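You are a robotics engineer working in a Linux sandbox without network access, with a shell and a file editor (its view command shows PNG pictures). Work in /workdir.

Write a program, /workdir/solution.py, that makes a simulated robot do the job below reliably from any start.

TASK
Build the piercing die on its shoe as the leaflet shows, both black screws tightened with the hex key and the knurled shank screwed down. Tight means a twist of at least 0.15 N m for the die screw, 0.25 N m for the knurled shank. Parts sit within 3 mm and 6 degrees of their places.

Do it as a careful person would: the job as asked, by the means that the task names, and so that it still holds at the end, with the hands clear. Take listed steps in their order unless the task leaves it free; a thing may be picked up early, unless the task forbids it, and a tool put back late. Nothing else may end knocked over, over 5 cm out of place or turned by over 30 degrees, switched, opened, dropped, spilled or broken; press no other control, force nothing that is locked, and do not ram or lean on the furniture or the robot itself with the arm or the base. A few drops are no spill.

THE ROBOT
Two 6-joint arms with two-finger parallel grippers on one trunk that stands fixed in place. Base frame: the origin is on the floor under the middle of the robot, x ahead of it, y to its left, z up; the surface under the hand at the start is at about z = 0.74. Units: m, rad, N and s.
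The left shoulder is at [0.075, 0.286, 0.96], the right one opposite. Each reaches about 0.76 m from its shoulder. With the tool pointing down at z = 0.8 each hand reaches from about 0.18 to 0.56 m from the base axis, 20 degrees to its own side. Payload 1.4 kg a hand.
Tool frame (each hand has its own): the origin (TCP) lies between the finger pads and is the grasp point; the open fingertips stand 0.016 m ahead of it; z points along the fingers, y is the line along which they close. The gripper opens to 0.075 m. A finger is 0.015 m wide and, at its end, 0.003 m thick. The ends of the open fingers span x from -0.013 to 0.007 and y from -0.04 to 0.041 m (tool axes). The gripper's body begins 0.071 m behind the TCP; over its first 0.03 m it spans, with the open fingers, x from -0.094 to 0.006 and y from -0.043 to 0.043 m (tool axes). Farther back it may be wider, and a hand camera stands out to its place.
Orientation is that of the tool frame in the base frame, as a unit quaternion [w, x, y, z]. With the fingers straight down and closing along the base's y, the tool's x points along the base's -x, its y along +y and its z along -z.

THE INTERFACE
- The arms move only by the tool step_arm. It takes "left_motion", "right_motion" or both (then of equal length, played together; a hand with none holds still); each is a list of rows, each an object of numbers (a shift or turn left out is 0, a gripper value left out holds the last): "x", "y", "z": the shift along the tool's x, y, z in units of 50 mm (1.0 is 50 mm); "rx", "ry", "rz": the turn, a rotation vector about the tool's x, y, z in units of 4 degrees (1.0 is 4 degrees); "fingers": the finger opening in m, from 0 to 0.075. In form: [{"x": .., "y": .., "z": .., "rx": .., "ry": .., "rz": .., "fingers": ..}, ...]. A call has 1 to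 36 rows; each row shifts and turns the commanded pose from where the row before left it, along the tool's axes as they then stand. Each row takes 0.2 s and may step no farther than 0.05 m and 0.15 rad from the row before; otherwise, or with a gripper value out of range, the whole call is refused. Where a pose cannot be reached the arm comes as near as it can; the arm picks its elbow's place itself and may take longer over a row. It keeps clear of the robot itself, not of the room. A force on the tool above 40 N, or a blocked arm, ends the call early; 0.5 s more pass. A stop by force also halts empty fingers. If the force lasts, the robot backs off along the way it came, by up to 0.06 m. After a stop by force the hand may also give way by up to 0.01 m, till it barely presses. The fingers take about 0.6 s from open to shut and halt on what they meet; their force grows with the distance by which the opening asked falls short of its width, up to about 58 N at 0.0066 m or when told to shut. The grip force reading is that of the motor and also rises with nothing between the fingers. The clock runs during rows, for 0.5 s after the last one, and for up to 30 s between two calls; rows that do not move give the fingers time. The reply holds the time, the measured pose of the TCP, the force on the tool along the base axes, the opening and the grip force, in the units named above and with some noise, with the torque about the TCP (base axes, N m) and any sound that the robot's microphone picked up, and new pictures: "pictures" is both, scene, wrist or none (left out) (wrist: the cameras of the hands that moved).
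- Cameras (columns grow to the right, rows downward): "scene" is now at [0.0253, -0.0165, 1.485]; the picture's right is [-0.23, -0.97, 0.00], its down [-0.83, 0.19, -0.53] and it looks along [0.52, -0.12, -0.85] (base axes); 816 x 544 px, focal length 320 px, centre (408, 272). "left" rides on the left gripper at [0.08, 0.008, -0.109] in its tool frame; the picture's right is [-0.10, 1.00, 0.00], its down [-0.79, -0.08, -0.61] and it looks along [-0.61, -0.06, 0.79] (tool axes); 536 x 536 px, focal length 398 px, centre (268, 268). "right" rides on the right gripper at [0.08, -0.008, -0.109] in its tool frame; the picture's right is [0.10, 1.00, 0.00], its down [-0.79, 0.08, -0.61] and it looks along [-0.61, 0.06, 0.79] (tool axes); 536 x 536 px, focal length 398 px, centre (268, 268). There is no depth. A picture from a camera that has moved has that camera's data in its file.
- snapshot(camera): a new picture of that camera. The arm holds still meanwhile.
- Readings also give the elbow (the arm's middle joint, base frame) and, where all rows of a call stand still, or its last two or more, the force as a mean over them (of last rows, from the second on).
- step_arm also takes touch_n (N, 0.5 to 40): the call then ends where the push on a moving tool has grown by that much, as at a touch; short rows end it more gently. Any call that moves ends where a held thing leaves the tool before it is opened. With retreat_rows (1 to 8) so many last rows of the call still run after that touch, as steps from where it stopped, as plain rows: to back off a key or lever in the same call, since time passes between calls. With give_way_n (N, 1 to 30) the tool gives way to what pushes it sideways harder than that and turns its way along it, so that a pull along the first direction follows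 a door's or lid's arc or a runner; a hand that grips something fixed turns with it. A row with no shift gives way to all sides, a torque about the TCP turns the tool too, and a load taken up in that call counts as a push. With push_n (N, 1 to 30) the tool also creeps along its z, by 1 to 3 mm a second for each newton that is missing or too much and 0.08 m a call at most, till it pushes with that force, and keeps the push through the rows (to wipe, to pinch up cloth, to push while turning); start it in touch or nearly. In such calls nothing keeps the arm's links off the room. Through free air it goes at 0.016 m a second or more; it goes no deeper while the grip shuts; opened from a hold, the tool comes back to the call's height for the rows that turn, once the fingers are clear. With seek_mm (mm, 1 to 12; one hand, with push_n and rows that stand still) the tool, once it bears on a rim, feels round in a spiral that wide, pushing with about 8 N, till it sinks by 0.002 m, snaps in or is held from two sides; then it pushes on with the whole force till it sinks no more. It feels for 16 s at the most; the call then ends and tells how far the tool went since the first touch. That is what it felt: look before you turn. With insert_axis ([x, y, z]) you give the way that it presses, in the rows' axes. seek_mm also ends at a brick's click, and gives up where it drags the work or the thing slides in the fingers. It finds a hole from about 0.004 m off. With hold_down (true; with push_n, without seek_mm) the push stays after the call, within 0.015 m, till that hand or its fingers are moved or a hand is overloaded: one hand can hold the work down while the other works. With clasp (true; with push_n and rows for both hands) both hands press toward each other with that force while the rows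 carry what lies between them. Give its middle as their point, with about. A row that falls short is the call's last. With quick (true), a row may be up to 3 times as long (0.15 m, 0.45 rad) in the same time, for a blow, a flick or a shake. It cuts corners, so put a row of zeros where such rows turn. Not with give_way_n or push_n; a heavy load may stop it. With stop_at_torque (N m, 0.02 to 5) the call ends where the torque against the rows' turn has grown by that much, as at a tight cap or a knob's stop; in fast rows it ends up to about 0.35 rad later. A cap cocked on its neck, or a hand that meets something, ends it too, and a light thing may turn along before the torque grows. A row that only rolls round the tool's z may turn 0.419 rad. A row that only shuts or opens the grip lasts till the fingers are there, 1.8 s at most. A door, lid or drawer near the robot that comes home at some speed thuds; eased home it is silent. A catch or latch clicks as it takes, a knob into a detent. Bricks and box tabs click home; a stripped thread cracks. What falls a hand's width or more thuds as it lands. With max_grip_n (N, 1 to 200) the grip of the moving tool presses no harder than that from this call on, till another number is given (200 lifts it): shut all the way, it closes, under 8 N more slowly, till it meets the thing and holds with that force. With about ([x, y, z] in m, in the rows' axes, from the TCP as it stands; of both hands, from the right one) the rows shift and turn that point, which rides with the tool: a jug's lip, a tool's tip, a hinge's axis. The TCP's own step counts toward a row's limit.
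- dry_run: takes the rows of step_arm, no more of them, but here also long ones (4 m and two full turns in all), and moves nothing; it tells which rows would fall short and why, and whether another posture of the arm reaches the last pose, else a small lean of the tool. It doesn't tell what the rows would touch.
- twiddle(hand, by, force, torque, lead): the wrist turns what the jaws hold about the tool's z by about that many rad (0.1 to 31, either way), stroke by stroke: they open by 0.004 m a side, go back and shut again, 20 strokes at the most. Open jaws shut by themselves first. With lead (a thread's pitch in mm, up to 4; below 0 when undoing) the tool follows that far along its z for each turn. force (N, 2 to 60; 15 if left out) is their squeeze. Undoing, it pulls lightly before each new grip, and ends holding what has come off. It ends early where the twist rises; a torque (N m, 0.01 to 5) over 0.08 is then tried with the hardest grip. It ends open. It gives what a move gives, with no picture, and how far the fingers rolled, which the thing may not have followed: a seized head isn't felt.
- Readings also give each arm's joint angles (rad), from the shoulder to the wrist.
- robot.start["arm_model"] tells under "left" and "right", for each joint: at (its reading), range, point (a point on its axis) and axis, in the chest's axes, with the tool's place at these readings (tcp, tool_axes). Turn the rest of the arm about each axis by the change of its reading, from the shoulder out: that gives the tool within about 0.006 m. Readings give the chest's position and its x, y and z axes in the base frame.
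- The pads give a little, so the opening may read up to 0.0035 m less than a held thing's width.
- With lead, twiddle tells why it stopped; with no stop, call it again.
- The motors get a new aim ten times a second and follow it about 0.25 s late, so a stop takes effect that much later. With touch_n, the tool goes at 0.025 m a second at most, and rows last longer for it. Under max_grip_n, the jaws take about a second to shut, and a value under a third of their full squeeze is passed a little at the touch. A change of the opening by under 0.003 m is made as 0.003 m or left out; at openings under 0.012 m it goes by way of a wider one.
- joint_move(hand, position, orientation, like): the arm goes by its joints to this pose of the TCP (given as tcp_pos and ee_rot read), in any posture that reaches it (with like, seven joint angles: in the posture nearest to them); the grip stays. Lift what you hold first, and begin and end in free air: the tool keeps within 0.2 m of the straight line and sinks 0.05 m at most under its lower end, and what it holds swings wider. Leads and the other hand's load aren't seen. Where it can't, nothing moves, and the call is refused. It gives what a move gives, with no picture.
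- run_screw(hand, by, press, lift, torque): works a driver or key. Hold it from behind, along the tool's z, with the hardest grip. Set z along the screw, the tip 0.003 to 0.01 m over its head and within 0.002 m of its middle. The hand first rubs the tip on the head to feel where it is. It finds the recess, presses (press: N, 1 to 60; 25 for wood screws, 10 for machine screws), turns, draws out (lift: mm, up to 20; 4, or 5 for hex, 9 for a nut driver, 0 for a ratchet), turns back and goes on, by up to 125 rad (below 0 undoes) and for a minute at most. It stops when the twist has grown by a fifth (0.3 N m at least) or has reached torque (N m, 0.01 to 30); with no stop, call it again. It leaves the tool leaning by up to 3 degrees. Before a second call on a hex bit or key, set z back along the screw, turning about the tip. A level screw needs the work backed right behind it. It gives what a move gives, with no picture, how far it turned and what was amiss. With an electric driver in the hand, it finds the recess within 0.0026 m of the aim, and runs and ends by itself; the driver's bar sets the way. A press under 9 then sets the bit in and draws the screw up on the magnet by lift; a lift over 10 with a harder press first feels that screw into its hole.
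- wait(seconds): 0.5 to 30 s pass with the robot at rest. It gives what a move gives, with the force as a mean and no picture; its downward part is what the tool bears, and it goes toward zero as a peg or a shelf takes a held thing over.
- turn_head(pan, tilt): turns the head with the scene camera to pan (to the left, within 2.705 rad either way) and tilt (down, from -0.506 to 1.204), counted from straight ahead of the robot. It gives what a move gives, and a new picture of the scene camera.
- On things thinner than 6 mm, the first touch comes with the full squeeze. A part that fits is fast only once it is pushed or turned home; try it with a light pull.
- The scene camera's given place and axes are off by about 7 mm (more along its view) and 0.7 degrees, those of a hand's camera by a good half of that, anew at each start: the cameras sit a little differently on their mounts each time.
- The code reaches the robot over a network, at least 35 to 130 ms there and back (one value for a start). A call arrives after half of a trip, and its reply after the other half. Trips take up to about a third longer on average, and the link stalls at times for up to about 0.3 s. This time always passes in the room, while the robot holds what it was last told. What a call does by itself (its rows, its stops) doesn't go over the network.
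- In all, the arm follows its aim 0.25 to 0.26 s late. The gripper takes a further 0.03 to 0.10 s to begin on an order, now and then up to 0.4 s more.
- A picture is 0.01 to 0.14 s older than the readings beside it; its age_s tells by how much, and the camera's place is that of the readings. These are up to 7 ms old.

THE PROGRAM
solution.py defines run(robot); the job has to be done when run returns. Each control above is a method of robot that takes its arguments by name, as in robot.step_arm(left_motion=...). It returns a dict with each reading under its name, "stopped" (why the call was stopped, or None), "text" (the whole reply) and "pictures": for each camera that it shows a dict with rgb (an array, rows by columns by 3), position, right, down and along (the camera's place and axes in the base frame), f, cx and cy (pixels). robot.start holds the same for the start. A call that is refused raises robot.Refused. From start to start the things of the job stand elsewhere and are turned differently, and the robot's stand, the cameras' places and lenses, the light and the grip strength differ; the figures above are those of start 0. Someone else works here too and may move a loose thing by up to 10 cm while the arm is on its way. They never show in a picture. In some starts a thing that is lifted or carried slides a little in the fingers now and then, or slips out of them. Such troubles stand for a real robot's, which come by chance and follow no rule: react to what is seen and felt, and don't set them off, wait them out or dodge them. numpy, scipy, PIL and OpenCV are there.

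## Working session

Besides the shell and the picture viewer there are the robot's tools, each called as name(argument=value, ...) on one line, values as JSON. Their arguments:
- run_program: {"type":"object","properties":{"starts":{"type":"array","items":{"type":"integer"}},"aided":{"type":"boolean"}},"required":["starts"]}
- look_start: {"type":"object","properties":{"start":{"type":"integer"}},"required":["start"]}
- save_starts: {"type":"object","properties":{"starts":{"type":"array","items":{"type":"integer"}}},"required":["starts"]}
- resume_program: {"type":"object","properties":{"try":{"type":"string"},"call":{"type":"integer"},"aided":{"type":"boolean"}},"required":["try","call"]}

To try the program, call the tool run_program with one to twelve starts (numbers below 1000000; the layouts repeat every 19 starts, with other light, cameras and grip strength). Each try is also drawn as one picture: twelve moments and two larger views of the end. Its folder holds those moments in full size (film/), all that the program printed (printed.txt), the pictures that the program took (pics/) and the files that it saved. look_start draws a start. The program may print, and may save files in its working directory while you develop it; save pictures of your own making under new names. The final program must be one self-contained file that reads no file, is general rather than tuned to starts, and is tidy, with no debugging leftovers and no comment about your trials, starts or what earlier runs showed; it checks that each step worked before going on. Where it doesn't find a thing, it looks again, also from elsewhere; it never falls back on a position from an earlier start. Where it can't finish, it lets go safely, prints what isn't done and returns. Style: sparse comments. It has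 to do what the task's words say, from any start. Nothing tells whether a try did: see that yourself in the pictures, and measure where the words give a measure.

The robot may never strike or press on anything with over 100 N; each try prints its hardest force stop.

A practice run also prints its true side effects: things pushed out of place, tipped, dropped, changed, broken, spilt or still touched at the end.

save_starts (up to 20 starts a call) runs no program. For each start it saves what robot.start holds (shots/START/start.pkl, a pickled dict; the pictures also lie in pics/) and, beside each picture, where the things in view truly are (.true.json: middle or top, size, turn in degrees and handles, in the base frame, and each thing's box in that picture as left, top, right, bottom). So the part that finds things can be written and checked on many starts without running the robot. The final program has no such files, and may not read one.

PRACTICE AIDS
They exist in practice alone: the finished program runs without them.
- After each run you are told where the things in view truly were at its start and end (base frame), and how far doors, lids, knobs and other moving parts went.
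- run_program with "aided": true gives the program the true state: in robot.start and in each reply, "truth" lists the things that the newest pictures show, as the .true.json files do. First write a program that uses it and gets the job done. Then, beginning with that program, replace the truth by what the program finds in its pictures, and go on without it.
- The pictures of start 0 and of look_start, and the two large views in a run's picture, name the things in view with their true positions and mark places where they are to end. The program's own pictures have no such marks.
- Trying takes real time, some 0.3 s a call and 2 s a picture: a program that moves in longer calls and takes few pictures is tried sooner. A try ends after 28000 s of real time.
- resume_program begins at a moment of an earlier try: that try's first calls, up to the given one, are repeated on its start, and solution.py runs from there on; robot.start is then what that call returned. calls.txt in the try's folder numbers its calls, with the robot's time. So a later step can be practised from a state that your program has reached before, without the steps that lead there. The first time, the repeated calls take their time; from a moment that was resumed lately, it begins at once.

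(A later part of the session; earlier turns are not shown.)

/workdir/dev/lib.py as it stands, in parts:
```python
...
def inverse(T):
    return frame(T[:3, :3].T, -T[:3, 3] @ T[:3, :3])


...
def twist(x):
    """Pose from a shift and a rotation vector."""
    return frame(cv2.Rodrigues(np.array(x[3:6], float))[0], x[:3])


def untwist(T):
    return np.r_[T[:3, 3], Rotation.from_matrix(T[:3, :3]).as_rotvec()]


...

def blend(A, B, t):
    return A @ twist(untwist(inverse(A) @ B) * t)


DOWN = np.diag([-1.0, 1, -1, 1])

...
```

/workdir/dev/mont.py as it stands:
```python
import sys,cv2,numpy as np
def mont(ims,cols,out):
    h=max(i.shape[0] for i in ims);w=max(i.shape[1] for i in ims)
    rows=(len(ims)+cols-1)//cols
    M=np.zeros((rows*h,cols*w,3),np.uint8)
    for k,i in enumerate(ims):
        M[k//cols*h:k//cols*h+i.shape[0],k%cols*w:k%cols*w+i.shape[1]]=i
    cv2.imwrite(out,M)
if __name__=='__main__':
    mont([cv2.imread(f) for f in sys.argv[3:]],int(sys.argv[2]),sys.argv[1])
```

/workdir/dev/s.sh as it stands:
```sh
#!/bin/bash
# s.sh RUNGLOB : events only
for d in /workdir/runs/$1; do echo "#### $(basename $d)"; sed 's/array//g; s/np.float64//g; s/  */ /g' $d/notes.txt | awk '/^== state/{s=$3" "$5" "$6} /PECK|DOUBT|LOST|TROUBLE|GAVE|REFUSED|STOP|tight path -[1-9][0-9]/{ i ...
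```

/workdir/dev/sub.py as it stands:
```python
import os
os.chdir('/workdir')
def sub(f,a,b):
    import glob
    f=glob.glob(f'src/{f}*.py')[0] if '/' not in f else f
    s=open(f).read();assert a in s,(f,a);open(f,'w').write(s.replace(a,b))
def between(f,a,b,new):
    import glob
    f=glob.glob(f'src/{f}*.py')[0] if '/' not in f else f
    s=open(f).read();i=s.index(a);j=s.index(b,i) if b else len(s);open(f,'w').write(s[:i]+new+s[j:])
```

```bash
cd /workdir && cat src/m7_plan.py; cat dev/build.py dev/x_common.py dev/x_f.py
```

```text
# ---------------------------------------------------------------- choosing grasps

# Which solids of a part the fingers may take, and how far under their tops.
GRIPPED = {'pin': {0: (7, 10, 14)}, 'button': {1: (3, 5), 0: (7, 10)}, 'screw': {1: (2.5, 4.5), 0: (11, 14)},
           'pillar': {0: (18, 35, 55)}, 'spring': {0: (10, 18)}, 'bush': {1: (3, 5), 0: (8, 11)},
           'punch': {1: (4, 6), 0: (15,)}, 'shank': {2: (10, 18), 1: (5,)}, 'block': {0: (6, 8)}, 'plate': {0: (8, 10)},
           'key': {0: (25, 40)}}
PINCHES = ((4, 14), (3, 13), (1.5, 11), (0, 8), (-3, 3))
KEY_PINCH, KEY_TURNS = (-7, 0, -1), (0, -6, 6, -12, 12, -17, 17, -22, 22)


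def on_pads(points):
    x, z = points[:, 0], points[:, 2]
    return (x < 6) & (z < 15) & (z > -12) & (x > np.interp(-z, -FINGER[:, 0], FINGER[:, 1]) + 1)


class Hold:
    """A way to hold a part: the tool's pose in the part's frame, and the width between the fingers."""

    def __init__(self, pose, pinch, width, cost):
        self.pose, self.pinch, self.width, self.cost = pose, pinch, width, cost

    def askew(self, angle):
        """The tool's pose for a grip in which the jaws swing the part round by an angle."""
        point = apply(self.pose, self.pinch)
        return shift(*point) @ rot_x(angle) @ shift(*-point) @ self.pose


HANDLE_HOLDS = [Hold(shift(z=105) @ pointing(0, rad(tilt)) @ shift(*np.negative(KEY_PINCH)), KEY_PINCH, 18, (tilt / 30) ** 2)
                for tilt in range(-16, 73, 8)]


@cache
def holds(kind):
    shape, found = SHAPES[kind], HANDLE_HOLDS * (kind == 'key')
    itself = Obstacles([Thing(kind, np.eye(4))])
    finger, hand = hand_cloud(0)
    for index, depths in GRIPPED[kind].items():
        solid = shape.solids[index]
        middle, half = solid.pose[2, 3], solid.half
        ways = [(np.pi / 2, 2 * half[0], 8)] if kind == 'key' else [(0, 2 * half[1], 0), (np.pi / 2, 2 * half[0], 2)][:1 + (kind == 'block')]
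        span = np.arange(0.25 - half[2], half[2], 0.5)
        face = np.array(list(product([0] if solid.round else (-6, -3, 0, 3, 6), [0], middle + span)))
        tilts = [t for t in (*range(-160, 161, 8), 52, 60) if solid.round or abs(t) < 65]
        for (turn, width, extra), tilt, depth, (x, z) in product(ways, tilts, depths, PINCHES):
            T = rot_z(turn) @ shift(z=middle + half[2] - depth) @ pointing(0, rad(tilt)) @ shift(-x, 0, -z)
            contact = on_pads(apply(inverse(T), apply(rot_z(turn), face))).mean() * 2 * half[2]
            cloud = np.vstack([finger + (0, width / 2 + 3, 0, 0), hand])
            collar = itself.each(apply(T, finger[:, :3] + (0, width / 2, 0)))[itself.half[:, 0, 0] > half[0]]
            if contact > 4 and (collar > 2.5).all() and (itself.distance(apply(T, cloud[:, :3]), 70) - cloud[:, 3]).min() > 1:
                found.append(Hold(T, (x, 0, z), width, extra + 14 / min(contact, 20) + max(z - 11, 0) ** 2 / 6))
    if shape.round and shape.height < 66:
        for side, (x, z) in product((-1, 1), PINCHES[:4]):
            T = shift(z=shape.height / 2) @ rot_x(side * np.pi / 2) @ shift(-x, 0, -z)
            found.append(Hold(T, (x, 0, z), shape.height, 4 + z / 4))
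    return found


def variants(kind, pose, step):
    """The poses in which a part looks the same."""
    shape = SHAPES[kind]
    if not shape.round:
        turns = KEY_TURNS if kind == 'key' and pose[2, 2] > 0.9 else (0,)
        return [pose @ rot_z(rad(end + turn)) for end, turn in product((0, 180), turns)]
    if pose[2, 2] < -0.9 and kind in REVERSIBLE:
        pose = pose @ shift(z=shape.height) @ rot_x(np.pi)
    if abs(pose[2, 2]) > 0.9:
        return [pose @ rot_z(rad(a)) for a in range(0, 360, step)]
    ends = [pose] + [pose @ shift(z=shape.height) @ rot_x(np.pi)] * (kind in REVERSIBLE)
    return [T @ rot_z(np.arctan2(T[2, 1], T[2, 0]) + rad(a)) for T in ends for a in (*range(0, 360, 15), -7, 7, 173, 187)]


class Seat:
    """A pose for a part: on a flat top, or in or on hosts, which it meets at the height of their mouth."""

    def __init__(self, pose, hosts=(), mouth=None):
        self.pose, self.hosts, self.mouth = pose, hosts, mouth

    @property
    def depth(self):
        return self.mouth - self.pose[2, 3]

    @property
    def entry(self):
        return np.r_[self.pose[:2, 3], self.mouth]


class Stance:
    """Where a hand stands at a seat, how far it rises from there, how early it lets go and how wide it opens."""
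    astray, turn = np.zeros(3), 0.0

    def __init__(self, seat, arm, hold, tool, rise, drop, opening, cost, skew=0.0):
        self.seat, self.arm, self.hold, self.tool, self.skew = seat, arm, hold, tool, skew
        self.part = tool @ inverse(hold.askew(skew))
        self.rise, self.drop, self.opening, self.cost = rise, drop, opening, cost

    @property
    def away(self):
        """The empty hand's way out of the grip: up, or back where the key's handle is over the fingers."""
        overhung = self.hold.width < 7 and self.part[2, 2] > 0.9
        return -45 * unit(self.tool[:3, 2] * (1, 1, 0)) if overhung else self.rise * UP


class Site:
    """The ways in which the hands can come straight down on a part in a seat."""

    def __init__(self, body, thing, seat, drops=(0,), others=None, skews=(0,), step=15, hold=None):
        self.body, self.seat, self.drops, self.known = body, seat, drops, {}
        pose = seat.pose
        self.holds, parts = [hold] if hold else holds(thing.kind), np.array(variants(thing.kind, pose, step))
        others = others or body.others(thing)
        self.firm = Obstacles([t for t in others if t.firm])
        self.loose = Obstacles([t for t in others if not t.firm])
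        self.tools = tools = np.concatenate([parts @ np.array([h.askew(a) if a else h.pose for h in self.holds])[:, None]
                                             for a in skews], 1)
        top = apply(pose, thing.shape.vertices)[:, 2].max()
        self.rises = np.maximum(top + 26 - tools[..., 2, 3], 20 if seat.mouth is None else seat.depth + 12)
        tilt, lean = np.arccos(-tools[..., 2, 2].clip(-1, 1)), abs(tools[..., 2, 1])
        usable = (tilt < 1.45) & (lean < 0.6)
        self.skews = np.repeat(skews, len(parts))
        awkward = 1.35 * tilt ** 2 + 8 * lean + 10 * abs(self.skews)
        if not thing.shape.round:
            awkward += np.tile((4 * parts[:, :3, 0] @ pose[:3, 1]) ** 2, len(skews))
        ends = np.array([tools[usable]] * 2)
        ends[1, :, 2, 3] += self.rises[usable]
        self.strain = {}
        for arm in body.arms:
            margin = np.zeros(usable.shape)
            margin[usable] = arm.margin(ends).min(0)
            self.strain[arm] = np.where(margin > 0.015, 0.12 / margin.clip(0.01, 0.6) + awkward, np.inf)

    def stance(self, arm, index):
        if (arm, index) not in self.known:
            self.known[arm, index] = self.search(arm, index)
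        return self.known[arm, index]

    def search(self, arm, index):
        hold, strain, best = self.holds[index], self.strain[arm][index], None
        for i in np.argsort(strain)[:np.isfinite(strain).sum()]:
            for drop, room in product(self.drops, (7, 3.5, 2)):
                cost = strain[i] + 10 / room ** 2 + drop / 6
                if best and best.cost < cost + 0.1:
                    continue
                opening, rise = min(hold.width + 2 * room, 75), self.rises[index, i]
                cost += self.crowding(arm, self.body.cloud(arm, opening, hold.width), shift(z=drop) @ self.tools[index, i], rise - drop)
                if cost < (best.cost if best else 50):
                    best = Stance(self.seat, arm, hold, self.tools[index, i], rise, drop, opening, cost, self.skews[i])
        return best

    def crowding(self, arm, cloud, T, rise):
        points, radii = apply(T, cloud[:, :3]), cloud[:, 3]
        if (points[:, 2] - radii).min() < -0.5:
            return np.inf
        firm, loose = min(6, 6 * ((points[:, 2] + 0.5) / (radii + 0.5)).min() - 5.5), 12
        for z in np.linspace(0, rise, 2 + int(rise / 22)):
            firm = min(firm, (self.firm.distance(points + z * UP, 60) - radii).min())
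            if firm < -1.5:
                return np.inf
            loose = min(loose, (self.loose.distance(points + z * UP, 65) - radii).min())
            if loose < 0.8:
                return np.inf
        berth = min(self.body.berth(arm, cloud, shift(z=z) @ T) for z in (0, rise))
        if berth < 0:
            return np.inf
        return 1.8 / max(firm, 0.5) + 3 * max(0.5 - firm, 0) + 12 / loose - 1.3 + 0.3 * max(14 - berth, 0)

    def best_cost(self):
        """The cost of the handiest stance."""
        best = transfer(self, self)
        return best[0] / 2 if best else np.inf


def transfer(source, target, bound=40.0):
    """The cheapest pair of stances that carries a part from one site to another, with its cost."""
    arms, best = list(source.strain), None
    least = np.array([source.strain[arm].min(1) + target.strain[arm].min(1) for arm in arms])
    least += [hold.cost + 0.5 for hold in source.holds]
    for side, index in zip(*np.unravel_index(np.argsort(least, None), least.shape)):
        if least[side, index] > bound:
            break
        if (a := source.stance(arms[side], index)) and (b := target.stance(arms[side], index)):
            if a.hold.cost + a.cost + b.cost < bound:
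                bound = a.hold.cost + a.cost + b.cost
                best = (bound, a, b)
    return best


class Planner(Surveyor):
    """Finds a way to bring a part to a site, with a stop between where one grasp cannot do it."""

    def free_places(self, thing, count, keep_out=()):
        """Clear places on the bench, spread out, the handiest first."""
        grid = np.mgrid[180:700:15, -800:800:15, 10:11].reshape(3, -1).T.astype(float)
        size = max(thing.shape.radius, thing.shape.height / 2)
        grid = grid[self.on_bench(grid, 35 + size)]
        obstacles = Obstacles([*self.others(thing), *keep_out])
        room = np.minimum(obstacles.distance(grid, 200), obstacles.distance(grid + 40 * UP, 200)) - size
        reach = np.array([norm(grid[:, :2] - arm.base[:2], axis=1) for arm in self.arms])
        cost = 900 / np.clip(room, 1, 70) + np.maximum(reach - 400, 0).sum(0) / 12 + np.maximum(300 - reach, 0).sum(0) / 4
        cost[room < 14] = np.inf
        places = []
        while len(places) < count and np.isfinite(cost.min()):
            places.append(grid[cost.argmin(), :2])
            cost[norm(grid[:, :2] - places[-1], axis=1) < 70] = np.inf
        return places

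    def rack_seats(self, thing, keep_out=()):
        """The free holes of the rack in which a part can stand."""
        taken, shape = Obstacles([t for t in self.things if not t.firm and t is not self.held] + list(keep_out)), thing.shape
        foot = shape.solids[0]
        for (x, y, z, radius), yaw in product(self.rack.shape.holes, range(0, 1 if shape.round else 180, 30)):
            pose = self.rack.pose @ flat(x, y, rad(yaw), max(6, z - 2 * foot.half[2]))
            if foot.half[0] + 0.2 < radius < foot.half[0] + 2 and taken.distance(apply(pose, shape.skin)).min() > 8:
                yield Seat(pose, [self.rack], z)

    def stops(self, thing, keep_out):
        """Sites where a part can be set down on its way, each with a price for the risk."""
        kind, shape = thing.kind, thing.shape
        others = self.others(thing) + [Thing('die', self.shoe.pose)]
        for seat in self.rack_seats(thing, keep_out) if kind in ('shank', 'pillar', 'screw', 'key') else ():
            yield Site(self, thing, seat, (0, 4, 8), others), 1
        stands = thing.pose[2, 2] > 0.9 and (0 in RESTS[kind] or kind == 'key')
        for x, y in self.free_places(thing, 6, keep_out):
            for tilt in RESTS[kind]:
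                if tilt == 0 or not stands and tilt < 180:
                    for yaw in range(0, 360 if tilt else 45 if shape.round else 180, 45):
                        seat = Seat(flat(x, y, rad(yaw)) @ resting(kind, tilt))
                        yield Site(self, thing, seat, others=others), 1.5 * (tilt > 0)

    def seat_of(self, thing):
        if thing.seat:
            return Seat(thing.pose, thing.seat.hosts, thing.seat.mouth)
        for holder in (self.rack, self.stand):
            if Obstacles([holder]).distance(thing.pose[None, :3, 3])[0] < -2:
                return Seat(thing.pose, [holder], 25)
        return Seat(thing.pose)

    def source(self, thing, others=None):
        """The site of a part as it lies. Skewed grips are tried where square ones are awkward."""
        for limit, skew, step in ((7, 0, 15), (12, 1, 10), (0, 3, 6)):
            site = Site(self, thing, self.seat_of(thing), (0,), others, 0.2 * np.arange(-skew, skew + 1), step)
            if site.best_cost() < limit:
                break
        return site

    def in_the_way(self, thing):
        """The loose part, or else the key, that makes a part much harder to take, and the space that the hand needs."""
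        cost = self.source(thing).best_cost()
        for fixed, gain in ((self.fixed(), 4), ([t for t in self.things if t.firm], 9)):
            free = self.source(thing, [t for t in fixed if t is not thing])
            if free.best_cost() < cost - gain:
                stance = transfer(free, free)[1]
                cloud, hand = self.cloud(stance.arm, stance.opening), [shift(z=z) @ stance.tool for z in (0, stance.rise)]
                points, radii = np.vstack([apply(T, cloud[:, :3]) for T in hand]), np.tile(cloud[:, 3], 2)
                loose = [t for t in self.others(thing) if t not in fixed]
                blocker = min(loose, key=lambda t: (Obstacles([t]).distance(points, 99) - radii).min())
                return blocker, [Thing('hand', T) for T in hand]
        return None, ()

    def route(self, thing, target, direct=True, keep_out=()):
        """The cost of the best way and the stances of its first leg."""
        source = self.source(thing)
        best = direct and transfer(source, target) or (90.0, None, None)
        floor = source.best_cost() + target.best_cost() + 5
        for site, risk in self.stops(thing, keep_out) if best[0] > floor else ():
            spent = 3 + risk
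            if first := transfer(source, site, min(best[0] - spent - 2.5, 40)):
                second = transfer(site, target, min(best[0] - spent - first[0], 40))
                if (total := spent + first[0] + (second[0] if second else 45)) < best[0]:
                    best = (total, *first[1:])
        return best

    def cut_off(self, thing):
        """Whether the growing die would get between the hands and a part."""
        others, seat = [t for t in self.others(thing) if t.firm], self.seat_of(thing)
        return (Site(self, thing, seat, others=others + [Thing('die', self.shoe.pose)]).best_cost()
                > Site(self, thing, seat, others=others).best_cost() + 2.5)
import sys,glob,re,os
os.chdir('/workdir')
final='final' in sys.argv
main=[a for a in sys.argv[1:] if a!='final']
files=sorted(f for f in glob.glob('src/m*.py') if not (main and 'main' in f))+main
s=''.join(open(f).read() for f in files)
s=s.replace('@RESUME@',open('dev/RESUME').read().strip())
if final:
    s=''.join(l for l in s.splitlines(True) if '#dbg' not in l)
    s=re.sub(r'\n{4,}','\n\n\n',s)
open('solution.py','w').write(s)
open('dev/lib.py','w').write(''.join(open(f).read() for f in sorted(glob.glob('src/m*.py'))))
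compile(s,'solution.py','exec')


import sys,types
_m=types.ModuleType('lib');_m.__dict__.update(globals());sys.modules['lib']=_m
for _c in list(globals().values()):
    if isinstance(_c,type) and _c.__module__=='<run_path>': _c.__module__='lib'
KIND={'guide pillar':'pillar','dowel pin':'pin','die button':'button','die spring':'spring','punch':'punch','die screw':'screw','guide bush':'bush','punch plate':'plate','die block':'block','knurled shank':'shank','red hex key':'key','leaflet':'leaflet'}
def finish(b,extra=None):
    st={k:v for k,v in b.robot.start.items() if k!='pictures'}
    st['pictures']={k:{a:c for a,c in v.items() if a!='rgb'} for k,v in b.robot.start['pictures'].items()}
    pickle.dump(dict(start=st,log=LOG,err=[a.error for a in b.arms],things=[(t.kind,t.pose) for t in b.things],sight=[(s[0].name,s[1],s[2],s[3].kind,s[4],s[5]) for s in b.calibration.sightings],tips=[(v.arm.name,p) for v,p in b.calibration.tips],scene=(b.scene.rgb,b.scene.f,b.scene.pose),truth=getattr(b,'alltruth',None),extra=extra,bench=getattr(b,'bench',None)),open('log.pkl','wb'))
def gather(b,r):
    if not hasattr(b,'alltruth'): b.alltruth={}
    if r.get('truth'): b.truth=r['truth']
    for t in r.get('truth') or []: b.alltruth[(t['name'],tuple(np.round(t['centre'],2)))]=t
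def snap(b,arm,tag=''):
    r=b.robot.snapshot(camera=arm.name);gather(b,r);v=View(r['pictures'][arm.name],arm)
    LOG.append(('pic',arm.name,tag,v.rgb,arm.q,arm.slack,arm.width));return v
def shot(b,v,tag,*things,half=110):
    import copy
    b.shots=getattr(b,'shots',0)+1
    if not os.path.exists('shots'): os.mkdir('shots')
    im=np.clip((v.rgb[:,:,::-1]/255.)**.8*255,0,255).astype(np.uint8);s=360/half/2
    c=np.clip(v.project(things[0].middle).astype(int),half,536-half)
    im=cv2.resize(im[c[1]-half:c[1]+half,c[0]-half:c[0]+half],(360,360),interpolation=cv2.INTER_CUBIC)
    for t,col in zip(things,[(0,255,0),(0,255,255),(255,0,255),(255,255,0)]):
        P=edge_points(v,t,t.pose,[o for o in b.things if o is not t and o.kind!=t.kind or norm(o.middle-t.middle)>20])[0]
        for p in v.project(apply(t.pose,P)): cv2.circle(im,tuple(np.round(((p-c+half+.5)*s-.5)*8).astype(int).tolist()),6,col,-1,cv2.LINE_AA,3)
    cv2.putText(im,f'{b.calls} {tag} {things[0].kind}',(3,14),0,.5,(255,255,255),1,cv2.LINE_AA)
    cv2.imwrite(f'shots/{b.calls:04d}_{b.shots:03d}_{tag}.png',im)
    pickle.dump(dict(view=v,tag=tag,things=things,all=b.things,held=b.held,grip=b.grip,bench=b.bench),open(f'shots/{b.calls:04d}_{b.shots:03d}_{tag}.pkl','wb'))
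def save(b,tag=''):
    st={k:v for k,v in b.__dict__.items() if k not in('robot','reply','views','truth')}
    pickle.dump(st,open(f'state{b.calls}.pkl','wb'));note('== state',b.calls,tag)
Stance.skew=0.0
def restore(cls,robot,f):
    b=cls.__new__(cls);b.__dict__.update(pickle.load(open('/workdir/runs/'+f,'rb')));b.robot=robot;b.views=[];b.__dict__.setdefault('holder',None);b.__dict__.setdefault('doubt',1.0);b.clouds={a:hand_cloud(a.side) for a in b.arms}
    for t in b.things: t.shape=SHAPES[t.kind]
    b.home=Seat(b.home.pose,[b.stand],25)
    for a in b.arms: a.__dict__.setdefault("astray",np.zeros(3));a.set_error(a.error)
    return b
def bye(b):
    for a in b.arms: b.park(a)
    b.robot.turn_head(pan=2.6,tilt=-0.4)


def tr(b,*names):
    return [(t['name'][:9],np.array(t['centre'])*1e3-BENCH,t['yaw'],t['tilt']) for t in getattr(b,'truth',[]) if any(n in t['name'] for n in names)]
def watch(b,arm,point,dist=170,tilt=(10,45)):
    obstacles=Obstacles(b.others());cloud=b.cloud(arm,75);best=None
    for _ in range(400):
        x=b.random.uniform((dist,-60,tilt[0],-10),(dist+120,60,tilt[1],10));T=b.aim(arm,point,*x)
        if arm.margin(T)>.05 and b.gap(cloud,T,obstacles)>15 and not Obstacles(b.others(b.key)).hidden(point[None],(T@arm.eye)[:3,3])[0]:
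            c=x[0]+abs(x[1])
            if best is None or c<best[0]: best=(c,T)
    return best[1]

def run(robot):
    R='@RESUME@'
    if R: b=restore(Builder,robot,R)
    else: b=Builder(robot)
    t0=time.time()
    try:
        b.build()
    except (Trouble,Lost) as e:
        print('GAVE UP',e,b.jobs[0][0]);note('GAVE UP',e);save(b)
    b.withdraw()
    b.robot.turn_head(pan=2.6,tilt=-0.4)
    print('calls',b.calls,'real',round(time.time()-t0),'cpu',round(time.process_time()),'MB',__import__('resource').getrusage(0).ru_maxrss//1000)
```

```bash
cd /workdir && PYTHONPATH=dev python - <<'E'
from sub import *
sub('m0_', '''def blend(A, B, t):
    return A @ twist(untwist(inverse(A) @ B) * t)


''', '')
E
grep -n "blend" src/*.py dev/x_common.py dev/x_f.py; python dev/build.py dev/x_common.py dev/x_f.py && python -m pyflakes solution.py 2>/dev/null | head; df -h /workdir | tail -1; du -sh runs
```

```text
/dev/vda        252G   53G   29G  65% /
51G	runs
```

```bash
cd /workdir/runs && du -sm * | sort -n | tail -30; du -sm 060_start24/*|sort -n|tail -8; grep -n "runs/" ../dev/data.py | head
```

```text
800	047_start2
835	060_start49
843	060_start44
844	050_start15
858	053_start0
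863	051_start10
875	059_start49
877	059_start67
893	057_start12
899	060_start32
900	059_start23
902	051_start12
917	060_start53
921	059_start31
930	060_start56
941	057_start27
945	051_start18
951	053_start12
956	050_start9
958	057_start7
960	050_start16
972	047_start0
991	053_start11
1037	053_start17
1059	050_start11
1144	059_start28
1158	060_start38
1212	053_start6
1386	050_start14
1683	050_start13
5	060_start24/state429.pkl
5	060_start24/state484.pkl
5	060_start24/state501.pkl
5	060_start24/state721.pkl
5	060_start24/state990.pkl
46	060_start24/log.pkl
121	060_start24/pics
491	060_start24/shots
20:        if not f.endswith('pkl'): f=sorted(glob.glob(f'/workdir/runs/{f}/log.pkl'))[-1]
40:    b=Builder.__new__(Builder);b.__dict__.update(pickle.load(open('/workdir/runs/'+f,'rb')));b.__dict__.setdefault('holder',None);b.__dict__.setdefault('doubt',1.0);b.clouds={a:hand_cloud(a.side) for a in b.arms}
53:def layout0(n): return state(layout_dir(n)+'/'+sorted(glob.glob(f'/workdir/runs/{layout_dir(n)}/state*.pkl'))[0].split('/')[-1])
58:    for d in sorted(glob.glob('/workdir/runs/0[4-9]*_start*')+glob.glob('/workdir/runs/1*_start*'),reverse=True):
60:            return state(min(S,key=lambda f:int(re.findall(r'state(\d+)',f)[0]))[len('/workdir/runs/'):])
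```

```bash
cd /workdir/runs && for d in 0[0-4]?_start* 05[0-6]_start*; do rm -rf "$d/shots"; done; du -sh .; df -h /workdir | tail -1
```

```text
31G	.
/dev/vda        252G   33G   49G  41% /
```

run_program(starts=[77,78,79,80,83,84,85,86,88,90,93,92], aided=true)

```text
start 77: the program ran to its end; ended at 2851 s after 1840 calls; force stops 0; side effects: none; picture: runs/062_start77/film.png
truly, at the start (base frame, m): guide pillar middle [0.493, 0.22, 0.801], turned -90.0 degrees; dowel pin middle [0.571, 0.049, 0.757], turned -74.0 degrees; die button middle [0.655, 0.178, 0.752], turned 39.0 degrees; die spring middle [0.592, -0.161, 0.765], turned 62.0 degrees; punch middle [0.355, -0.022, 0.764], turned 161.0 degrees; guide pillar middle [0.493, 0.17, 0.801], turned -90.0 degrees; dowel pin middle [0.605, 0.137, 0.757], turned 37.0 degrees; die button middle [0.375, 0.023, 0.752], turned -173.0 degrees; guide bush middle [0.48, -0.378, 0.753], turned -77.0 degrees; punch middle [0.273, -0.118, 0.764], turned -120.0 degrees; die block middle [0.356, -0.33, 0.748], turned 153.0 degrees; punch plate middle [0.361, -0.175, 0.749], turned 80.0 degrees; die screw middle [0.599, -0.094, 0.745], turned 7.0 degrees; die screw middle [0.57, 0.097, 0.745], turned -115.0 degrees; knurled shank middle [0.651, 0.09, 0.759], turned 116.0 degrees
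truly, at the end (base frame, m): punch plate middle [0.458, -0.111, 0.824], turned 92.0 degrees; knurled shank middle [0.458, -0.111, 0.859], turned 76.0 degrees
calls 1839 real 2540 cpu 188 MB 404

start 78: the program ran to its end; ended at 2601 s after 1546 calls; force stops 0; side effects: none; picture: runs/062_start78/film.png
truly, at the start (base frame, m): guide pillar middle [0.393, 0.32, 0.801], turned -90.0 degrees; dowel pin middle [0.231, 0.273, 0.757], turned 53.0 degrees; die button middle [0.361, 0.134, 0.749], turned 57.0 degrees; die spring middle [0.341, -0.324, 0.765], turned -91.0 degrees; guide bush middle [0.2, -0.126, 0.753], turned 93.0 degrees; punch middle [0.542, 0.072, 0.764], turned -108.0 degrees; guide pillar middle [0.393, 0.27, 0.801], turned -90.0 degrees; dowel pin middle [0.272, -0.043, 0.757], turned 32.0 degrees; die button middle [0.365, 0.4, 0.752], turned 60.0 degrees; die spring middle [0.524, -0.286, 0.765], turned -66.0 degrees; guide bush middle [0.49, -0.11, 0.753], turned 75.0 degrees; punch middle [0.415, 0.008, 0.764], turned -28.0 degrees; die block middle [0.395, -0.191, 0.748], turned -29.0 degrees; punch plate middle [0.331, -0.423, 0.749], turned -174.0 degrees; die screw middle [0.237, -0.057, 0.745], turned -50.0 degrees; die screw middle [0.496, 0.273, 0.745], turned -112.0 degrees
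truly, at the end (base frame, m): guide pillar middle [0.358, 0.048, 0.8], turned -90.0 degrees; punch plate middle [0.359, -0.01, 0.824], turned -89.0 degrees; knurled shank middle [0.359, -0.01, 0.859], turned 73.0 degrees; red hex key middle [0.464, -0.39, 0.805], turned -90.0 degrees
calls 1545 real 2368 cpu 263 MB 366

start 79: the simulator could not run this start; take another

start 80: the program ran to its end; ended at 2782 s after 1709 calls; force stops 0; side effects: none; picture: runs/062_start80/film.png
truly, at the start (base frame, m): dowel pin middle [0.36, 0.018, 0.757], turned 19.0 degrees; die button middle [0.666, 0.149, 0.752], turned -165.0 degrees; guide bush middle [0.504, -0.299, 0.753], turned 91.0 degrees; punch middle [0.314, -0.094, 0.764], turned -107.0 degrees; guide pillar middle [0.493, 0.17, 0.801], turned -90.0 degrees; dowel pin middle [0.577, 0.118, 0.757], turned -4.0 degrees; die button middle [0.272, -0.011, 0.752], turned 10.0 degrees; die spring middle [0.627, -0.001, 0.765], turned -157.0 degrees; guide bush middle [0.748, -0.41, 0.753], turned 114.0 degrees; punch middle [0.547, -0.051, 0.764], turned 103.0 degrees; die block middle [0.393, -0.288, 0.748], turned 119.0 degrees; punch plate middle [0.405, -0.465, 0.749], turned -74.0 degrees; die screw middle [0.342, -0.04, 0.745], turned 161.0 degrees; die screw middle [0.533, 0.017, 0.745], turned 152.0 degrees; knurled shank middle [0.304, -0.141, 0.759], turned 68.0 degrees
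truly, at the end (base frame, m): guide pillar middle [0.457, -0.052, 0.8], turned -91.0 degrees; dowel pin middle [0.44, -0.133, 0.762], turned -176.0 degrees; die button middle [0.458, -0.098, 0.778], turned 132.0 degrees; die spring middle [0.457, -0.168, 0.79], turned 97.0 degrees; guide bush middle [0.458, -0.168, 0.829], turned 120.0 degrees; punch middle [0.457, -0.122, 0.819], turned 180.0 degrees; guide pillar middle [0.458, -0.168, 0.8], turned -167.0 degrees; dowel pin middle [0.476, -0.087, 0.762], turned -52.0 degrees; die button middle [0.458, -0.123, 0.778], turned -82.0 degrees; die spring middle [0.457, -0.052, 0.79], turned 143.0 degrees; guide bush middle [0.456, -0.052, 0.83], turned 173.0 degrees; punch middle [0.457, -0.097, 0.819], turned 165.0 degrees; die block middle [0.458, -0.11, 0.773], turned -90.0 degrees; punch plate middle [0.457, -0.11, 0.824], turned 91.0 degrees; die screw middle [0.44, -0.087, 0.774], turned 129.0 degrees; die screw middle [0.476, -0.133, 0.774], turned 132.0 degrees
calls 1708 real 2500 cpu 185 MB 368

start 83: the simulator could not run this start; take another

start 84: the simulator could not run this start; take another

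start 85: the simulator could not run this start; take another

start 86: the program ran to its end; ended at 3198 s after 2022 calls; force stops 0; side effects: none; picture: runs/062_start86/film.png
truly, at the start (base frame, m): guide pillar middle [0.543, 0.22, 0.801], turned -90.0 degrees; die button middle [0.43, -0.002, 0.752], turned 83.0 degrees; guide bush middle [0.374, -0.194, 0.753], turned -37.0 degrees; punch middle [0.368, -0.016, 0.764], turned 57.0 degrees; guide pillar middle [0.543, 0.17, 0.801], turned -90.0 degrees; dowel pin middle [0.521, 0.28, 0.745], turned 91.0 degrees; die button middle [0.406, -0.114, 0.752], turned 1.0 degrees; die spring middle [0.428, -0.058, 0.765], turned 76.0 degrees; punch middle [0.556, 0.062, 0.764], turned 72.0 degrees; die block middle [0.523, -0.293, 0.748], turned -118.0 degrees; punch plate middle [0.394, -0.373, 0.749], turned 59.0 degrees; die screw middle [0.684, 0.146, 0.745], turned -37.0 degrees; knurled shank middle [0.631, 0.066, 0.759], turned 138.0 degrees; red hex key middle [0.618, -0.49, 0.805], turned -90.0 degrees
truly, at the end (base frame, m): guide pillar middle [0.507, -0.052, 0.8], turned -75.0 degrees; die button middle [0.508, -0.123, 0.778], turned 67.0 degrees; die spring middle [0.507, -0.051, 0.79], turned 108.0 degrees; guide bush middle [0.51, -0.167, 0.83], turned 173.0 degrees; punch middle [0.508, -0.122, 0.819], turned -166.0 degrees; guide pillar middle [0.509, -0.168, 0.8], turned -168.0 degrees; die button middle [0.508, -0.098, 0.778], turned -68.0 degrees; die spring middle [0.509, -0.168, 0.79], turned 92.0 degrees; guide bush middle [0.506, -0.052, 0.83], turned -126.0 degrees; punch middle [0.507, -0.097, 0.819], turned 119.0 degrees; die block middle [0.508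, -0.11, 0.773], turned -90.0 degrees; punch plate middle [0.508, -0.109, 0.824], turned -88.0 degrees; die screw middle [0.49, -0.087, 0.774], turned 66.0 degrees; die screw middle [0.526, -0.133, 0.774], turned 141.0 degrees; knurled shank middle [0.508, -0.109, 0.859], turned -180.0 degrees
calls 2021 real 2823 cpu 255 MB 410

start 88: the program ran to its end; ended at 3180 s after 2034 calls; force stops 0; side effects: none; picture: runs/062_start88/film.png
truly, at the start (base frame, m): guide pillar middle [0.543, 0.27, 0.801], turned -90.0 degrees; dowel pin middle [0.369, 0.284, 0.757], turned 172.0 degrees; die button middle [0.412, 0.364, 0.752], turned 144.0 degrees; guide bush middle [0.677, -0.346, 0.753], turned 128.0 degrees; punch middle [0.627, 0.233, 0.764], turned -68.0 degrees; guide pillar middle [0.543, 0.22, 0.801], turned -90.0 degrees; dowel pin middle [0.614, 0.283, 0.757], turned 108.0 degrees; die button middle [0.371, -0.137, 0.752], turned 150.0 degrees; die spring middle [0.392, -0.313, 0.765], turned -86.0 degrees; punch middle [0.352, -0.037, 0.764], turned -54.0 degrees; die block middle [0.453, -0.449, 0.748], turned 5.0 degrees; punch plate middle [0.502, -0.255, 0.749], turned 0.0 degrees; die screw middle [0.336, 0.058, 0.745], turned 155.0 degrees; die screw middle [0.633, 0.038, 0.745], turned -33.0 degrees; knurled shank middle [0.61, -0.05, 0.759], turned 85.0 degrees; red hex key middle [0.618, -0.44, 0.805], turned -90.0 degrees
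truly, at the end (base frame, m): guide bush middle [0.51, -0.118, 0.829], turned -127.0 degrees; guide pillar middle [0.509, -0.118, 0.8], turned 178.0 degrees; die spring middle [0.509, -0.118, 0.79], turned -149.0 degrees; punch plate middle [0.508, -0.06, 0.824], turned 92.0 degrees
calls 2033 real 2849 cpu 278 MB 450

start 90: the program ran to its end; ended at 2317 s after 1508 calls; force stops 0; side effects: none; picture: runs/062_start90/film.png
truly, at the start (base frame, m): guide pillar middle [0.443, 0.17, 0.801], turned -90.0 degrees; dowel pin middle [0.547, 0.174, 0.757], turned 177.0 degrees; die button middle [0.258, 0.131, 0.752], turned 148.0 degrees; die spring middle [0.34, -0.191, 0.765], turned -119.0 degrees; guide bush middle [0.466, -0.301, 0.753], turned 22.0 degrees; punch middle [0.571, -0.11, 0.764], turned 5.0 degrees; guide pillar middle [0.443, 0.12, 0.801], turned -90.0 degrees; dowel pin middle [0.504, 0.14, 0.757], turned 178.0 degrees; die button middle [0.52, -0.074, 0.752], turned 7.0 degrees; die spring middle [0.551, -0.441, 0.765], turned -32.0 degrees; punch middle [0.463, -0.207, 0.764], turned 54.0 degrees; die block middle [0.439, -0.429, 0.748], turned -80.0 degrees; punch plate middle [0.28, -0.313, 0.749], turned -83.0 degrees; die screw middle [0.302, -0.113, 0.745], turned -164.0 degrees; die screw middle [0.572, -0.029, 0.745], turned 126.0 degrees; knurled shank middle [0.287, -0.052, 0.759], turned -122.0 degrees
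truly, at the end (base frame, m): guide pillar middle [0.407, -0.102, 0.8], turned -91.0 degrees; dowel pin middle [0.39, -0.183, 0.762], turned 165.0 degrees; die button middle [0.408, -0.173, 0.778], turned -67.0 degrees; die spring middle [0.408, -0.218, 0.79], turned -148.0 degrees; guide bush middle [0.409, -0.218, 0.829], turned -156.0 degrees; punch middle [0.407, -0.148, 0.819], turned 68.0 degrees; guide pillar middle [0.409, -0.218, 0.8], turned 179.0 degrees; die button middle [0.408, -0.148, 0.778], turned -6.0 degrees; die spring middle [0.407, -0.102, 0.79], turned 30.0 degrees; guide bush middle [0.406, -0.103, 0.83], turned 158.0 degrees; punch middle [0.408, -0.173, 0.819], turned 73.0 degrees; die block middle [0.408, -0.16, 0.773], turned 90.0 degrees; punch plate middle [0.408, -0.161, 0.824], turned 92.0 degrees; die screw middle [0.39, -0.137, 0.774], turned 38.0 degrees; knurled shank middle [0.408, -0.161, 0.859], turned 167.0 degrees; red hex key middle [0.518, -0.54, 0.805], turned -84.0 degrees
calls 1507 real 2237 cpu 181 MB 394

start 93: the simulator could not run this start; take another

start 92: the simulator could not run this start; take another
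```

```bash
cd /workdir/runs; for d in 062_*; do echo "$d: $(ls $d | wc -l) files; $(tail -1 $d/notes.txt 2>/dev/null | cut -c1-120)"; cat $d/printed.txt 2>/dev/null | tail -2; done; cd ..; dev/s.sh '062*' 2>&1 | head -150
```

```text
062_start77: 34 files;   sight key 0.91 93 [-0.51 -0.39  1.69]
calls 1839 real 2540 cpu 188 MB 404
062_start78: 33 files;   sight key 0.85 104 [0.35 1.01 2.51]
calls 1545 real 2368 cpu 263 MB 366
062_start79: 5 files; leaflet 0.53 1083 [ 0.1   0.31 -0.44  0.9 ]
062_start80: 33 files;   sight key 0.95 106 [-1.21  1.41  1.78]
calls 1708 real 2500 cpu 185 MB 368
062_start83: 5 files;   part button [297.2  -12.69  12.5 ] 0 1.56 911 8.0
062_start84: 5 files; leaflet 0.63 1294 [-0.37 -0.72  1.25  0.57]
062_start85: 5 files;   part punch [619.64 -76.86  23.5 ] 0 1.75 684 8.0
062_start86: 33 files;   sight key 0.93 92 [-1.1  -0.12  1.1 ]
calls 2021 real 2823 cpu 255 MB 410
062_start88: 34 files;   sight key 0.9 102 [ 0.31  2.12 -0.25]
calls 2033 real 2849 cpu 278 MB 450
062_start90: 33 files;   sight key 0.89 111 [-2.9   1.67  1.5 ]
calls 1507 real 2237 cpu 181 MB 394
062_start92: 7 files; == state 171 
062_start93: 7 files; == state 169 fit a pin
#### 062_start77
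[460  ] TROUBLE key has slipped in the fingers;
[1525 a bush] LOST bush is not where it was;
#### 062_start78
#### 062_start79
#### 062_start80
[249 a block]+
[1587 a shank] TROUBLE right hand lands on something;
#### 062_start83
#### 062_start84
#### 062_start85
#### 062_start86
[219 a pin] LOST pin did not come between the fingers;
[1431  ]+
#### 062_start88
[477  ] TROUBLE key has slipped in the fingers;
[1542 a bush] LOST bush did not come between the fingers;
[1637 a bush] TROUBLE right hand lands on something; TROUBLE right hand lands on something; TROUBLE right hand lands on something;
#### 062_start90
#### 062_start92
#### 062_start93
```

```bash
cd /workdir; dmesg 2>/dev/null | grep -i -E "oom|killed" | tail -8; free -m; for r in 77 88; do grep -n -E "TROUBLE|LOST|held|DEPTH|axial|SLID" runs/062_start$r/notes.txt | cut -c1-170 | head -60; done
```

```text
               total        used        free      shared  buff/cache   available
Mem:            3984         412        2550          13        1302        3572
Swap:              0           0           0
247:  held [-1.32 -0.25 -0.73] 0.44 
270:  held [-1.19 -0.28 -0.49] 0.34 
284:  held [-1.3  -0.35 -0.35] 0.75 
296:  held [-1.3  -0.34 -0.1 ] 0.98 
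310:  held [-1.   -0.39 -0.5 ] 3.01 
326:  held [-0.62 -0.35 -0.52] 3.22 
338:  held [-0.43 -0.33 -0.38] 4.05 
352:  held [-0.26 -0.35 -0.35] 6.06 
364:  held [-0.42 -0.39 -0.25] 8.23 
377:  held [ 0.13 -0.32  0.23] 8.75 
389:  held [ 0.38 -0.33  0.35] 8.92 
405:  held [ 0.56 -0.29  0.39] 9.77 
421:  held [ 0.42 -0.36  0.65] 10.0 
433:  held [ 0.94 -0.35  0.93] 10.25 
445:  held [ 0.93 -0.31  0.89] 10.54 
458:  held [ 1.41 -0.34  1.5 ] 10.55 
472:  held [ 1.68 -0.31  1.64] 10.71 
484:  held [ 2.15 -0.29  1.79] 10.77 
496:  held [ 1.88 -0.34  1.81] 12.24 
497:TROUBLE the key has slipped in the fingers
532:  held [-1.32 -0.26 -0.26] 1.38 
553:  held [-1.27 -0.38 -0.16] 1.49 
567:  held [-1.6  -0.43  0.39] 1.66 
579:  held [-1.25 -0.45 -0.04] 2.75 
592:  held [-1.13 -0.42  0.05] 3.11 
607:  held [-0.43 -0.36  0.09] 2.62 
625:  held [ 0.2  -0.27 -0.1 ] 2.78 
654:  held [ 1.42 -0.2  -0.19] 2.8 
670:  held [ 1.66 -0.19 -0.33] 3.02 
682:  held [ 1.38 -0.16  0.35] 3.98 
696:  held [ 1.36 -0.2   0.52] 4.32 
711:  held [ 1.52 -0.22  0.56] 5.27 
725:  held [ 1.61 -0.23  0.73] 6.96 
740:  held [ 2.16 -0.24 -0.12] 6.62 
752:  held [ 2.19 -0.21 -0.14] 7.17 
764:  held [ 2.2  -0.23  1.11] 7.96 
778:  held [ 2.36 -0.24  0.15] 7.38 
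792:  held [ 2.17 -0.24  1.47] 8.38 
808:  held [ 2.26 -0.22  2.15] 8.86 
820:  held [ 2.65 -0.26  2.3 ] 8.84 
837:  held [ 2.82 -0.27  2.54] 8.78 
873:   axial 36.3 23.5 [ 0.09 -0.16 -3.76]
881:   axial 64.1 37.5 [-0.13  0.12 -4.25]
896:   axial 26.5 15.15 [ 0.09 -0.14 -3.86]
902:   axial 35.2 18.4 [ 0.06 -0.08 -3.53]
955:  DEPTH 0.99 0.0 0.92 0.78 [-0.06 -0.69 -1.09]
973:LOST the bush is not where it was
247:  held [-0.72  0.06 -1.53] 0.66 
279:  held [-2.8  -0.07 -1.25] 0.83 
295:  held [-2.93 -0.1  -1.04] 1.16 
309:  held [-3.07 -0.12 -0.83] 1.54 
323:  held [-3.54 -0.1  -0.65] 1.75 
338:  held [-3.3  -0.16  2.4 ] 1.33 
352:  held [-3.28 -0.19  2.77] 1.73 
368:  held [-3.07 -0.19  3.15] 1.85 
383:  held [-2.98 -0.2   3.45] 2.01 
399:  held [-2.97 -0.21  3.85] 2.28 
413:  held [-2.75 -0.2   3.99] 2.69 
429:  held [-2.69 -0.21  4.19] 2.96 
445:  held [-2.52 -0.22  4.53] 3.13 
459:  held [-2.35 -0.21  4.57] 3.33 
474:  held [-2.19 -0.22  4.66] 3.53 
490:  held [-2.07 -0.22  5.05] 3.69 
504:  held [-1.68 -0.17  6.19] 1.06 
518:  SLID 0 0.66 284 0.84 289 [ -0.14   0.12 -14.92]
522:  held [-0.41 -0.05 16.57] 0.34 
523:TROUBLE the key has slipped in the fingers
560:  held [-1.46  0.13 -0.55] 3.17 
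591:  held [-2.08  0.04 -0.18] 4.14 
608:  held [-2.42 -0.06 -0.23] 4.32 
629:  held [-3.2  -0.09 -0.33] 4.06 
662:  held [-4.12 -0.13 -0.18] 4.18 
678:  held [-4.04 -0.1  -0.07] 4.31 
694:  held [-4.27 -0.13  0.34] 4.66 
710:  held [-4.63 -0.17  0.83] 4.97 
726:  held [-4.47 -0.18  1.18] 5.03 
744:  held [-4.79 -0.18  2.  ] 5.29 
758:  held [-4.98 -0.21  2.94] 5.53 
770:  held [-5.14 -0.23  3.62] 5.78 
784:  held [-5.3  -0.26  6.21] 5.65 
797:  held [-5.01 -0.24  7.25] 5.67 
812:  held [-5.08 -0.29  6.93] 6.21 
829:  held [-4.8  -0.27  7.83] 6.16 
844:  held [-4.81 -0.27  7.5 ] 6.53 
858:  held [-4.56 -0.28  8.42] 6.6 
872:  held [-4.51 -0.28  8.06] 6.82 
885:  held [-4.36 -0.26  8.88] 6.76 
900:  held [-4.24 -0.24  8.38] 6.8 
936:   axial 48.6 27.25 [ 0.11  0.13 -3.79]
944:   axial 77.9 56.4 [-0.42  0.51 -8.24]
960:   axial 48.35 32.0 [-0.16 -0.01 -7.5 ]
966:   axial 56.3 48.8 [-0.25  0.11 -7.62]
1054:LOST the bush did not come between the fingers
1086:TROUBLE the right hand lands on something
1092:TROUBLE the right hand lands on something
1098:TROUBLE the right hand lands on something
```

```bash
cd /workdir; sed -n '1040,1125p' runs/062_start88/notes.txt | grep -v "wide\|host" | cut -c1-190; echo ------; grep -n -B22 -A14 "lands on something" runs/062_start80/notes.txt | grep -v "wide\|host" | cut -c1-190
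```

```text
   track 2 0.84 293 [-0.32  0.5   0.44] arm [-1.04 -0.74  1.29] [0.3  0.3  0.26]
  centre [0.02 0.6  0.84]
  inspect plate 0.79 353 [-0.42  0.86  0.59] -0.17 [0.79, 0.8, 0.27, 0.26, 0.19, 0.26] (array([ 7.67, 19.86,  0.  ]), 90.0, 0)
== state 1542 fit a bush
bush plan right 1.16 2.24 tilt 40 [-5.92  0.   33.39] drop 6 [ 656.11 -369.32   13.5 ] to [ 498.3  -136.82   75.  ]
  spot bush q 2.31 0.96 share 0.63 121 [ 1. -2.  0.] [ 0.32  0.15  0.2  -0.09]
  sight bush 0.26 182 [-3.5  -7.03 -6.32]
   miss [0.29 0.14 0.32]
  grip 0.0 30.0 [-0.41  0.07  0.67 -0.03  0.05  0.2 ]
LOST the bush did not come between the fingers
sweep 70 12 8 0
  part bush [ 708.76 -400.65   13.5 ] 0 1.96 2179 8.0
bush plan right 1.94 2.53 tilt 48 [-7.17  0.   32.48] drop 6 [ 708.76 -400.65   13.5 ] to [ 498.3  -136.82   75.  ]
  spot bush q 2.2 1.0 share 0.78 91 [ 0. -1.  0.] [ 0.48  0.05  0.15 -0.06]
  sight bush 0.53 182 [-2.11  2.42  2.15]
   miss [0.47 0.25 0.25]
  grip 27.0 30.0 [-0.02 -0.16  1.23 -0.   -0.04 -0.2 ]
  vantages 100 [(289, 150, 15)] barred 0
   track 2 0.6 115 [0.95 0.02 1.78] arm [ 0.34 -1.67  1.28] [0.43 0.34 0.31]
   miss [-0.43  0.38 -0.82]
   down -0.98 -1 [-0.92 -2.66] F [1.1 0.1 0.4] 0.6
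  inspect bush 0.62 175 [ 0.09 -0.77  2.57] 0.05 [0.62, 0.42, 0.31, 0.29, 0.28, 0.23] (array([ 9.7 , 19.82,  0.5 ]), -129.0, 0)
== state 1637 fit a bush
make room bush key
key plan right 1.93 2.12 tilt 56 [-3.09  0.   98.64] drop 0 [ 597.4  -461.48   63.25] to [544.84 149.99   6.  ]
  sight key 0.31 131 [ 0.88 -1.49  1.62]
   blocked [ -4.38   9.33 -19.05] [ 0.  0. 10.] [-1.1  0.   9.7]
TROUBLE the right hand lands on something
make room bush key
key plan right 1.76 2.12 tilt 56 [-3.09  0.   98.64] drop 0 [ 597.4  -461.48   63.25] to [544.84 149.99   6.  ]
  sight key 0.24 99 [-3.03 -0.99  1.66]
   blocked [ -5.41  10.05 -19.21] [ 0.  0. 10.] [ 2.1  0.2 10.5]
TROUBLE the right hand lands on something
make room bush key
key plan right 1.76 2.12 tilt 56 [-3.09  0.   98.64] drop 0 [ 597.4  -461.48   63.25] to [544.84 149.99   6.  ]
  sight key 0.43 84 [-0.83 -2.8   5.49]
   blocked [ -4.33   4.61 -13.23] [ 0.  0. 20.] [-1.5  0.9  8.4]
TROUBLE the right hand lands on something
make room bush key
key plan right 2.58 2.57 tilt 72 [-1.21  0.   98.03] drop 0 [ 597.4  -461.48   63.25] to [492.64 226.96   6.  ]
  settle 2 [ 2.3  0.  -0.7] [0.04 0.03 0.06]
  sight key 0.59 154 [ 1.12 -0.26 -0.45]
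   miss [1.34 0.3  1.13]
  grip 17.3 18 [-0.02 -0.54  0.14  0.09  0.12  0.15]
  vantages 100 [(344, 171, 23), (286, 112, 19)] barred 1
   track 3 0.82 274 [ 1.21  2.28 -1.32] arm [-0.52 -1.67 -0.76] [0.3  0.47 0.29]
   miss [-0.22  0.69  0.43]
   down -0.86 -1 [-2.87 -1.55] F [-0.3 -0.4 -0.4] -0.5
   track 3 0.84 226 [ 0.84 -1.37  1.39] arm [ 0.01 -3.32  0.77] [0.34 0.33 0.27]
  foot [ -0.22  -0.35 -18.89]
  sight key 0.94 84 [-0.77 -0.01  0.61]
bush plan right 1.59 2.53 tilt 48 [-7.17  0.   32.48] drop 6 [ 674.11 -501.89   13.5 ] to [502.36 -20.9   75.  ]
  spot bush q 2.28 1.0 share 0.62 104 [ 0. -1.  0.] [ 0.59 -0.05  0.08 -0.03]
  sight bush 0.71 180 [-4.59  0.44  2.64]
------
1054-  inspect punch 0.83 86 [-0.13  0.06  0.37] 0.02 [0.83, 0.77, 0.33, 0.27, 0.15, 0.17] (array([-2.85, -2.36,  0.5 ]), 179.0, 0)
1055-== state 1550 fit a punch
1056-punch plan right 0.81 1.71 tilt 24 [-3.1   0.   53.66] drop 4 [548.04 -46.62  23.5 ] to [460.32 -94.65  56.  ]
1057-  spot punch q 1.75 0.71 share 0.65 48 [-0.5  1.   0. ] [ 0.81 -0.17  0.21 -0.09]
1058-   miss [ 0.03 -0.1   0.34]
1059-  grip 12.6 14.0 [ 1.27  0.33  1.82 -0.41 -0.1   0.02]
1060-  vantages 100 [(301, 170, 19)] barred 0
1064-   track 2 0.84 101 [-1.23 -0.67  0.38] arm [-1.31 -0.87 -0.12] [0.37 0.33 0.34]
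1065-   miss [ 0.26  0.33 -0.03]
1066-   down 0.98 -1 [-0.62 -0.67] F [1.  0.2 3.9] 1.5
1069-  inspect punch 0.84 89 [0.17 0.06 0.43] -0.05 [0.84, 0.29, 0.34, 0.28, 0.28, 0.26] (array([-1.32, -2.35,  0.5 ]), 164.0, 0)
1070-== state 1587 fit a shank
1071-shank plan right 1.26 2.6 tilt 72 [-3.78  0.   43.07] drop 0 [ 307.37 -141.22   19.06] to [ 460.58 -107.15   92.5 ]
1072-  spot shank q 1.7 1.0 share 0.77 164 [ 1. -0.  0.] [-0.86 -0.62  0.06  1.61]
1073-  aside [2. 1. 0. 0.]
1074-   blocked [ 0.6   4.51 -8.23] [ 2.    0.11 20.  ] [-1.3  1.   6.7]
1075:TROUBLE the right hand lands on something
1076-shank plan right 1.07 2.61 tilt 72 [-7.61  0.   23.47] drop 0 [ 307.1  -142.23   19.09] to [ 460.58 -107.15   92.5 ]
1077-  spot shank q 2.24 1.0 share 0.69 166 [1. 2. 0.] [-0.1  -0.26  0.33  0.28]
1078-   miss [ 0.01 -0.08 -0.07]
1079-  grip 42.8 44.0 [ 0.08 -0.33  0.11 -0.31  0.11  0.15]
1080-  lag right [ 4.85  0.37 -0.62] [ 4.74 -0.33 -1.  ] None
1081-  vantages 100 [(270, 80, 20), (286, 163, 17)] barred 1
```

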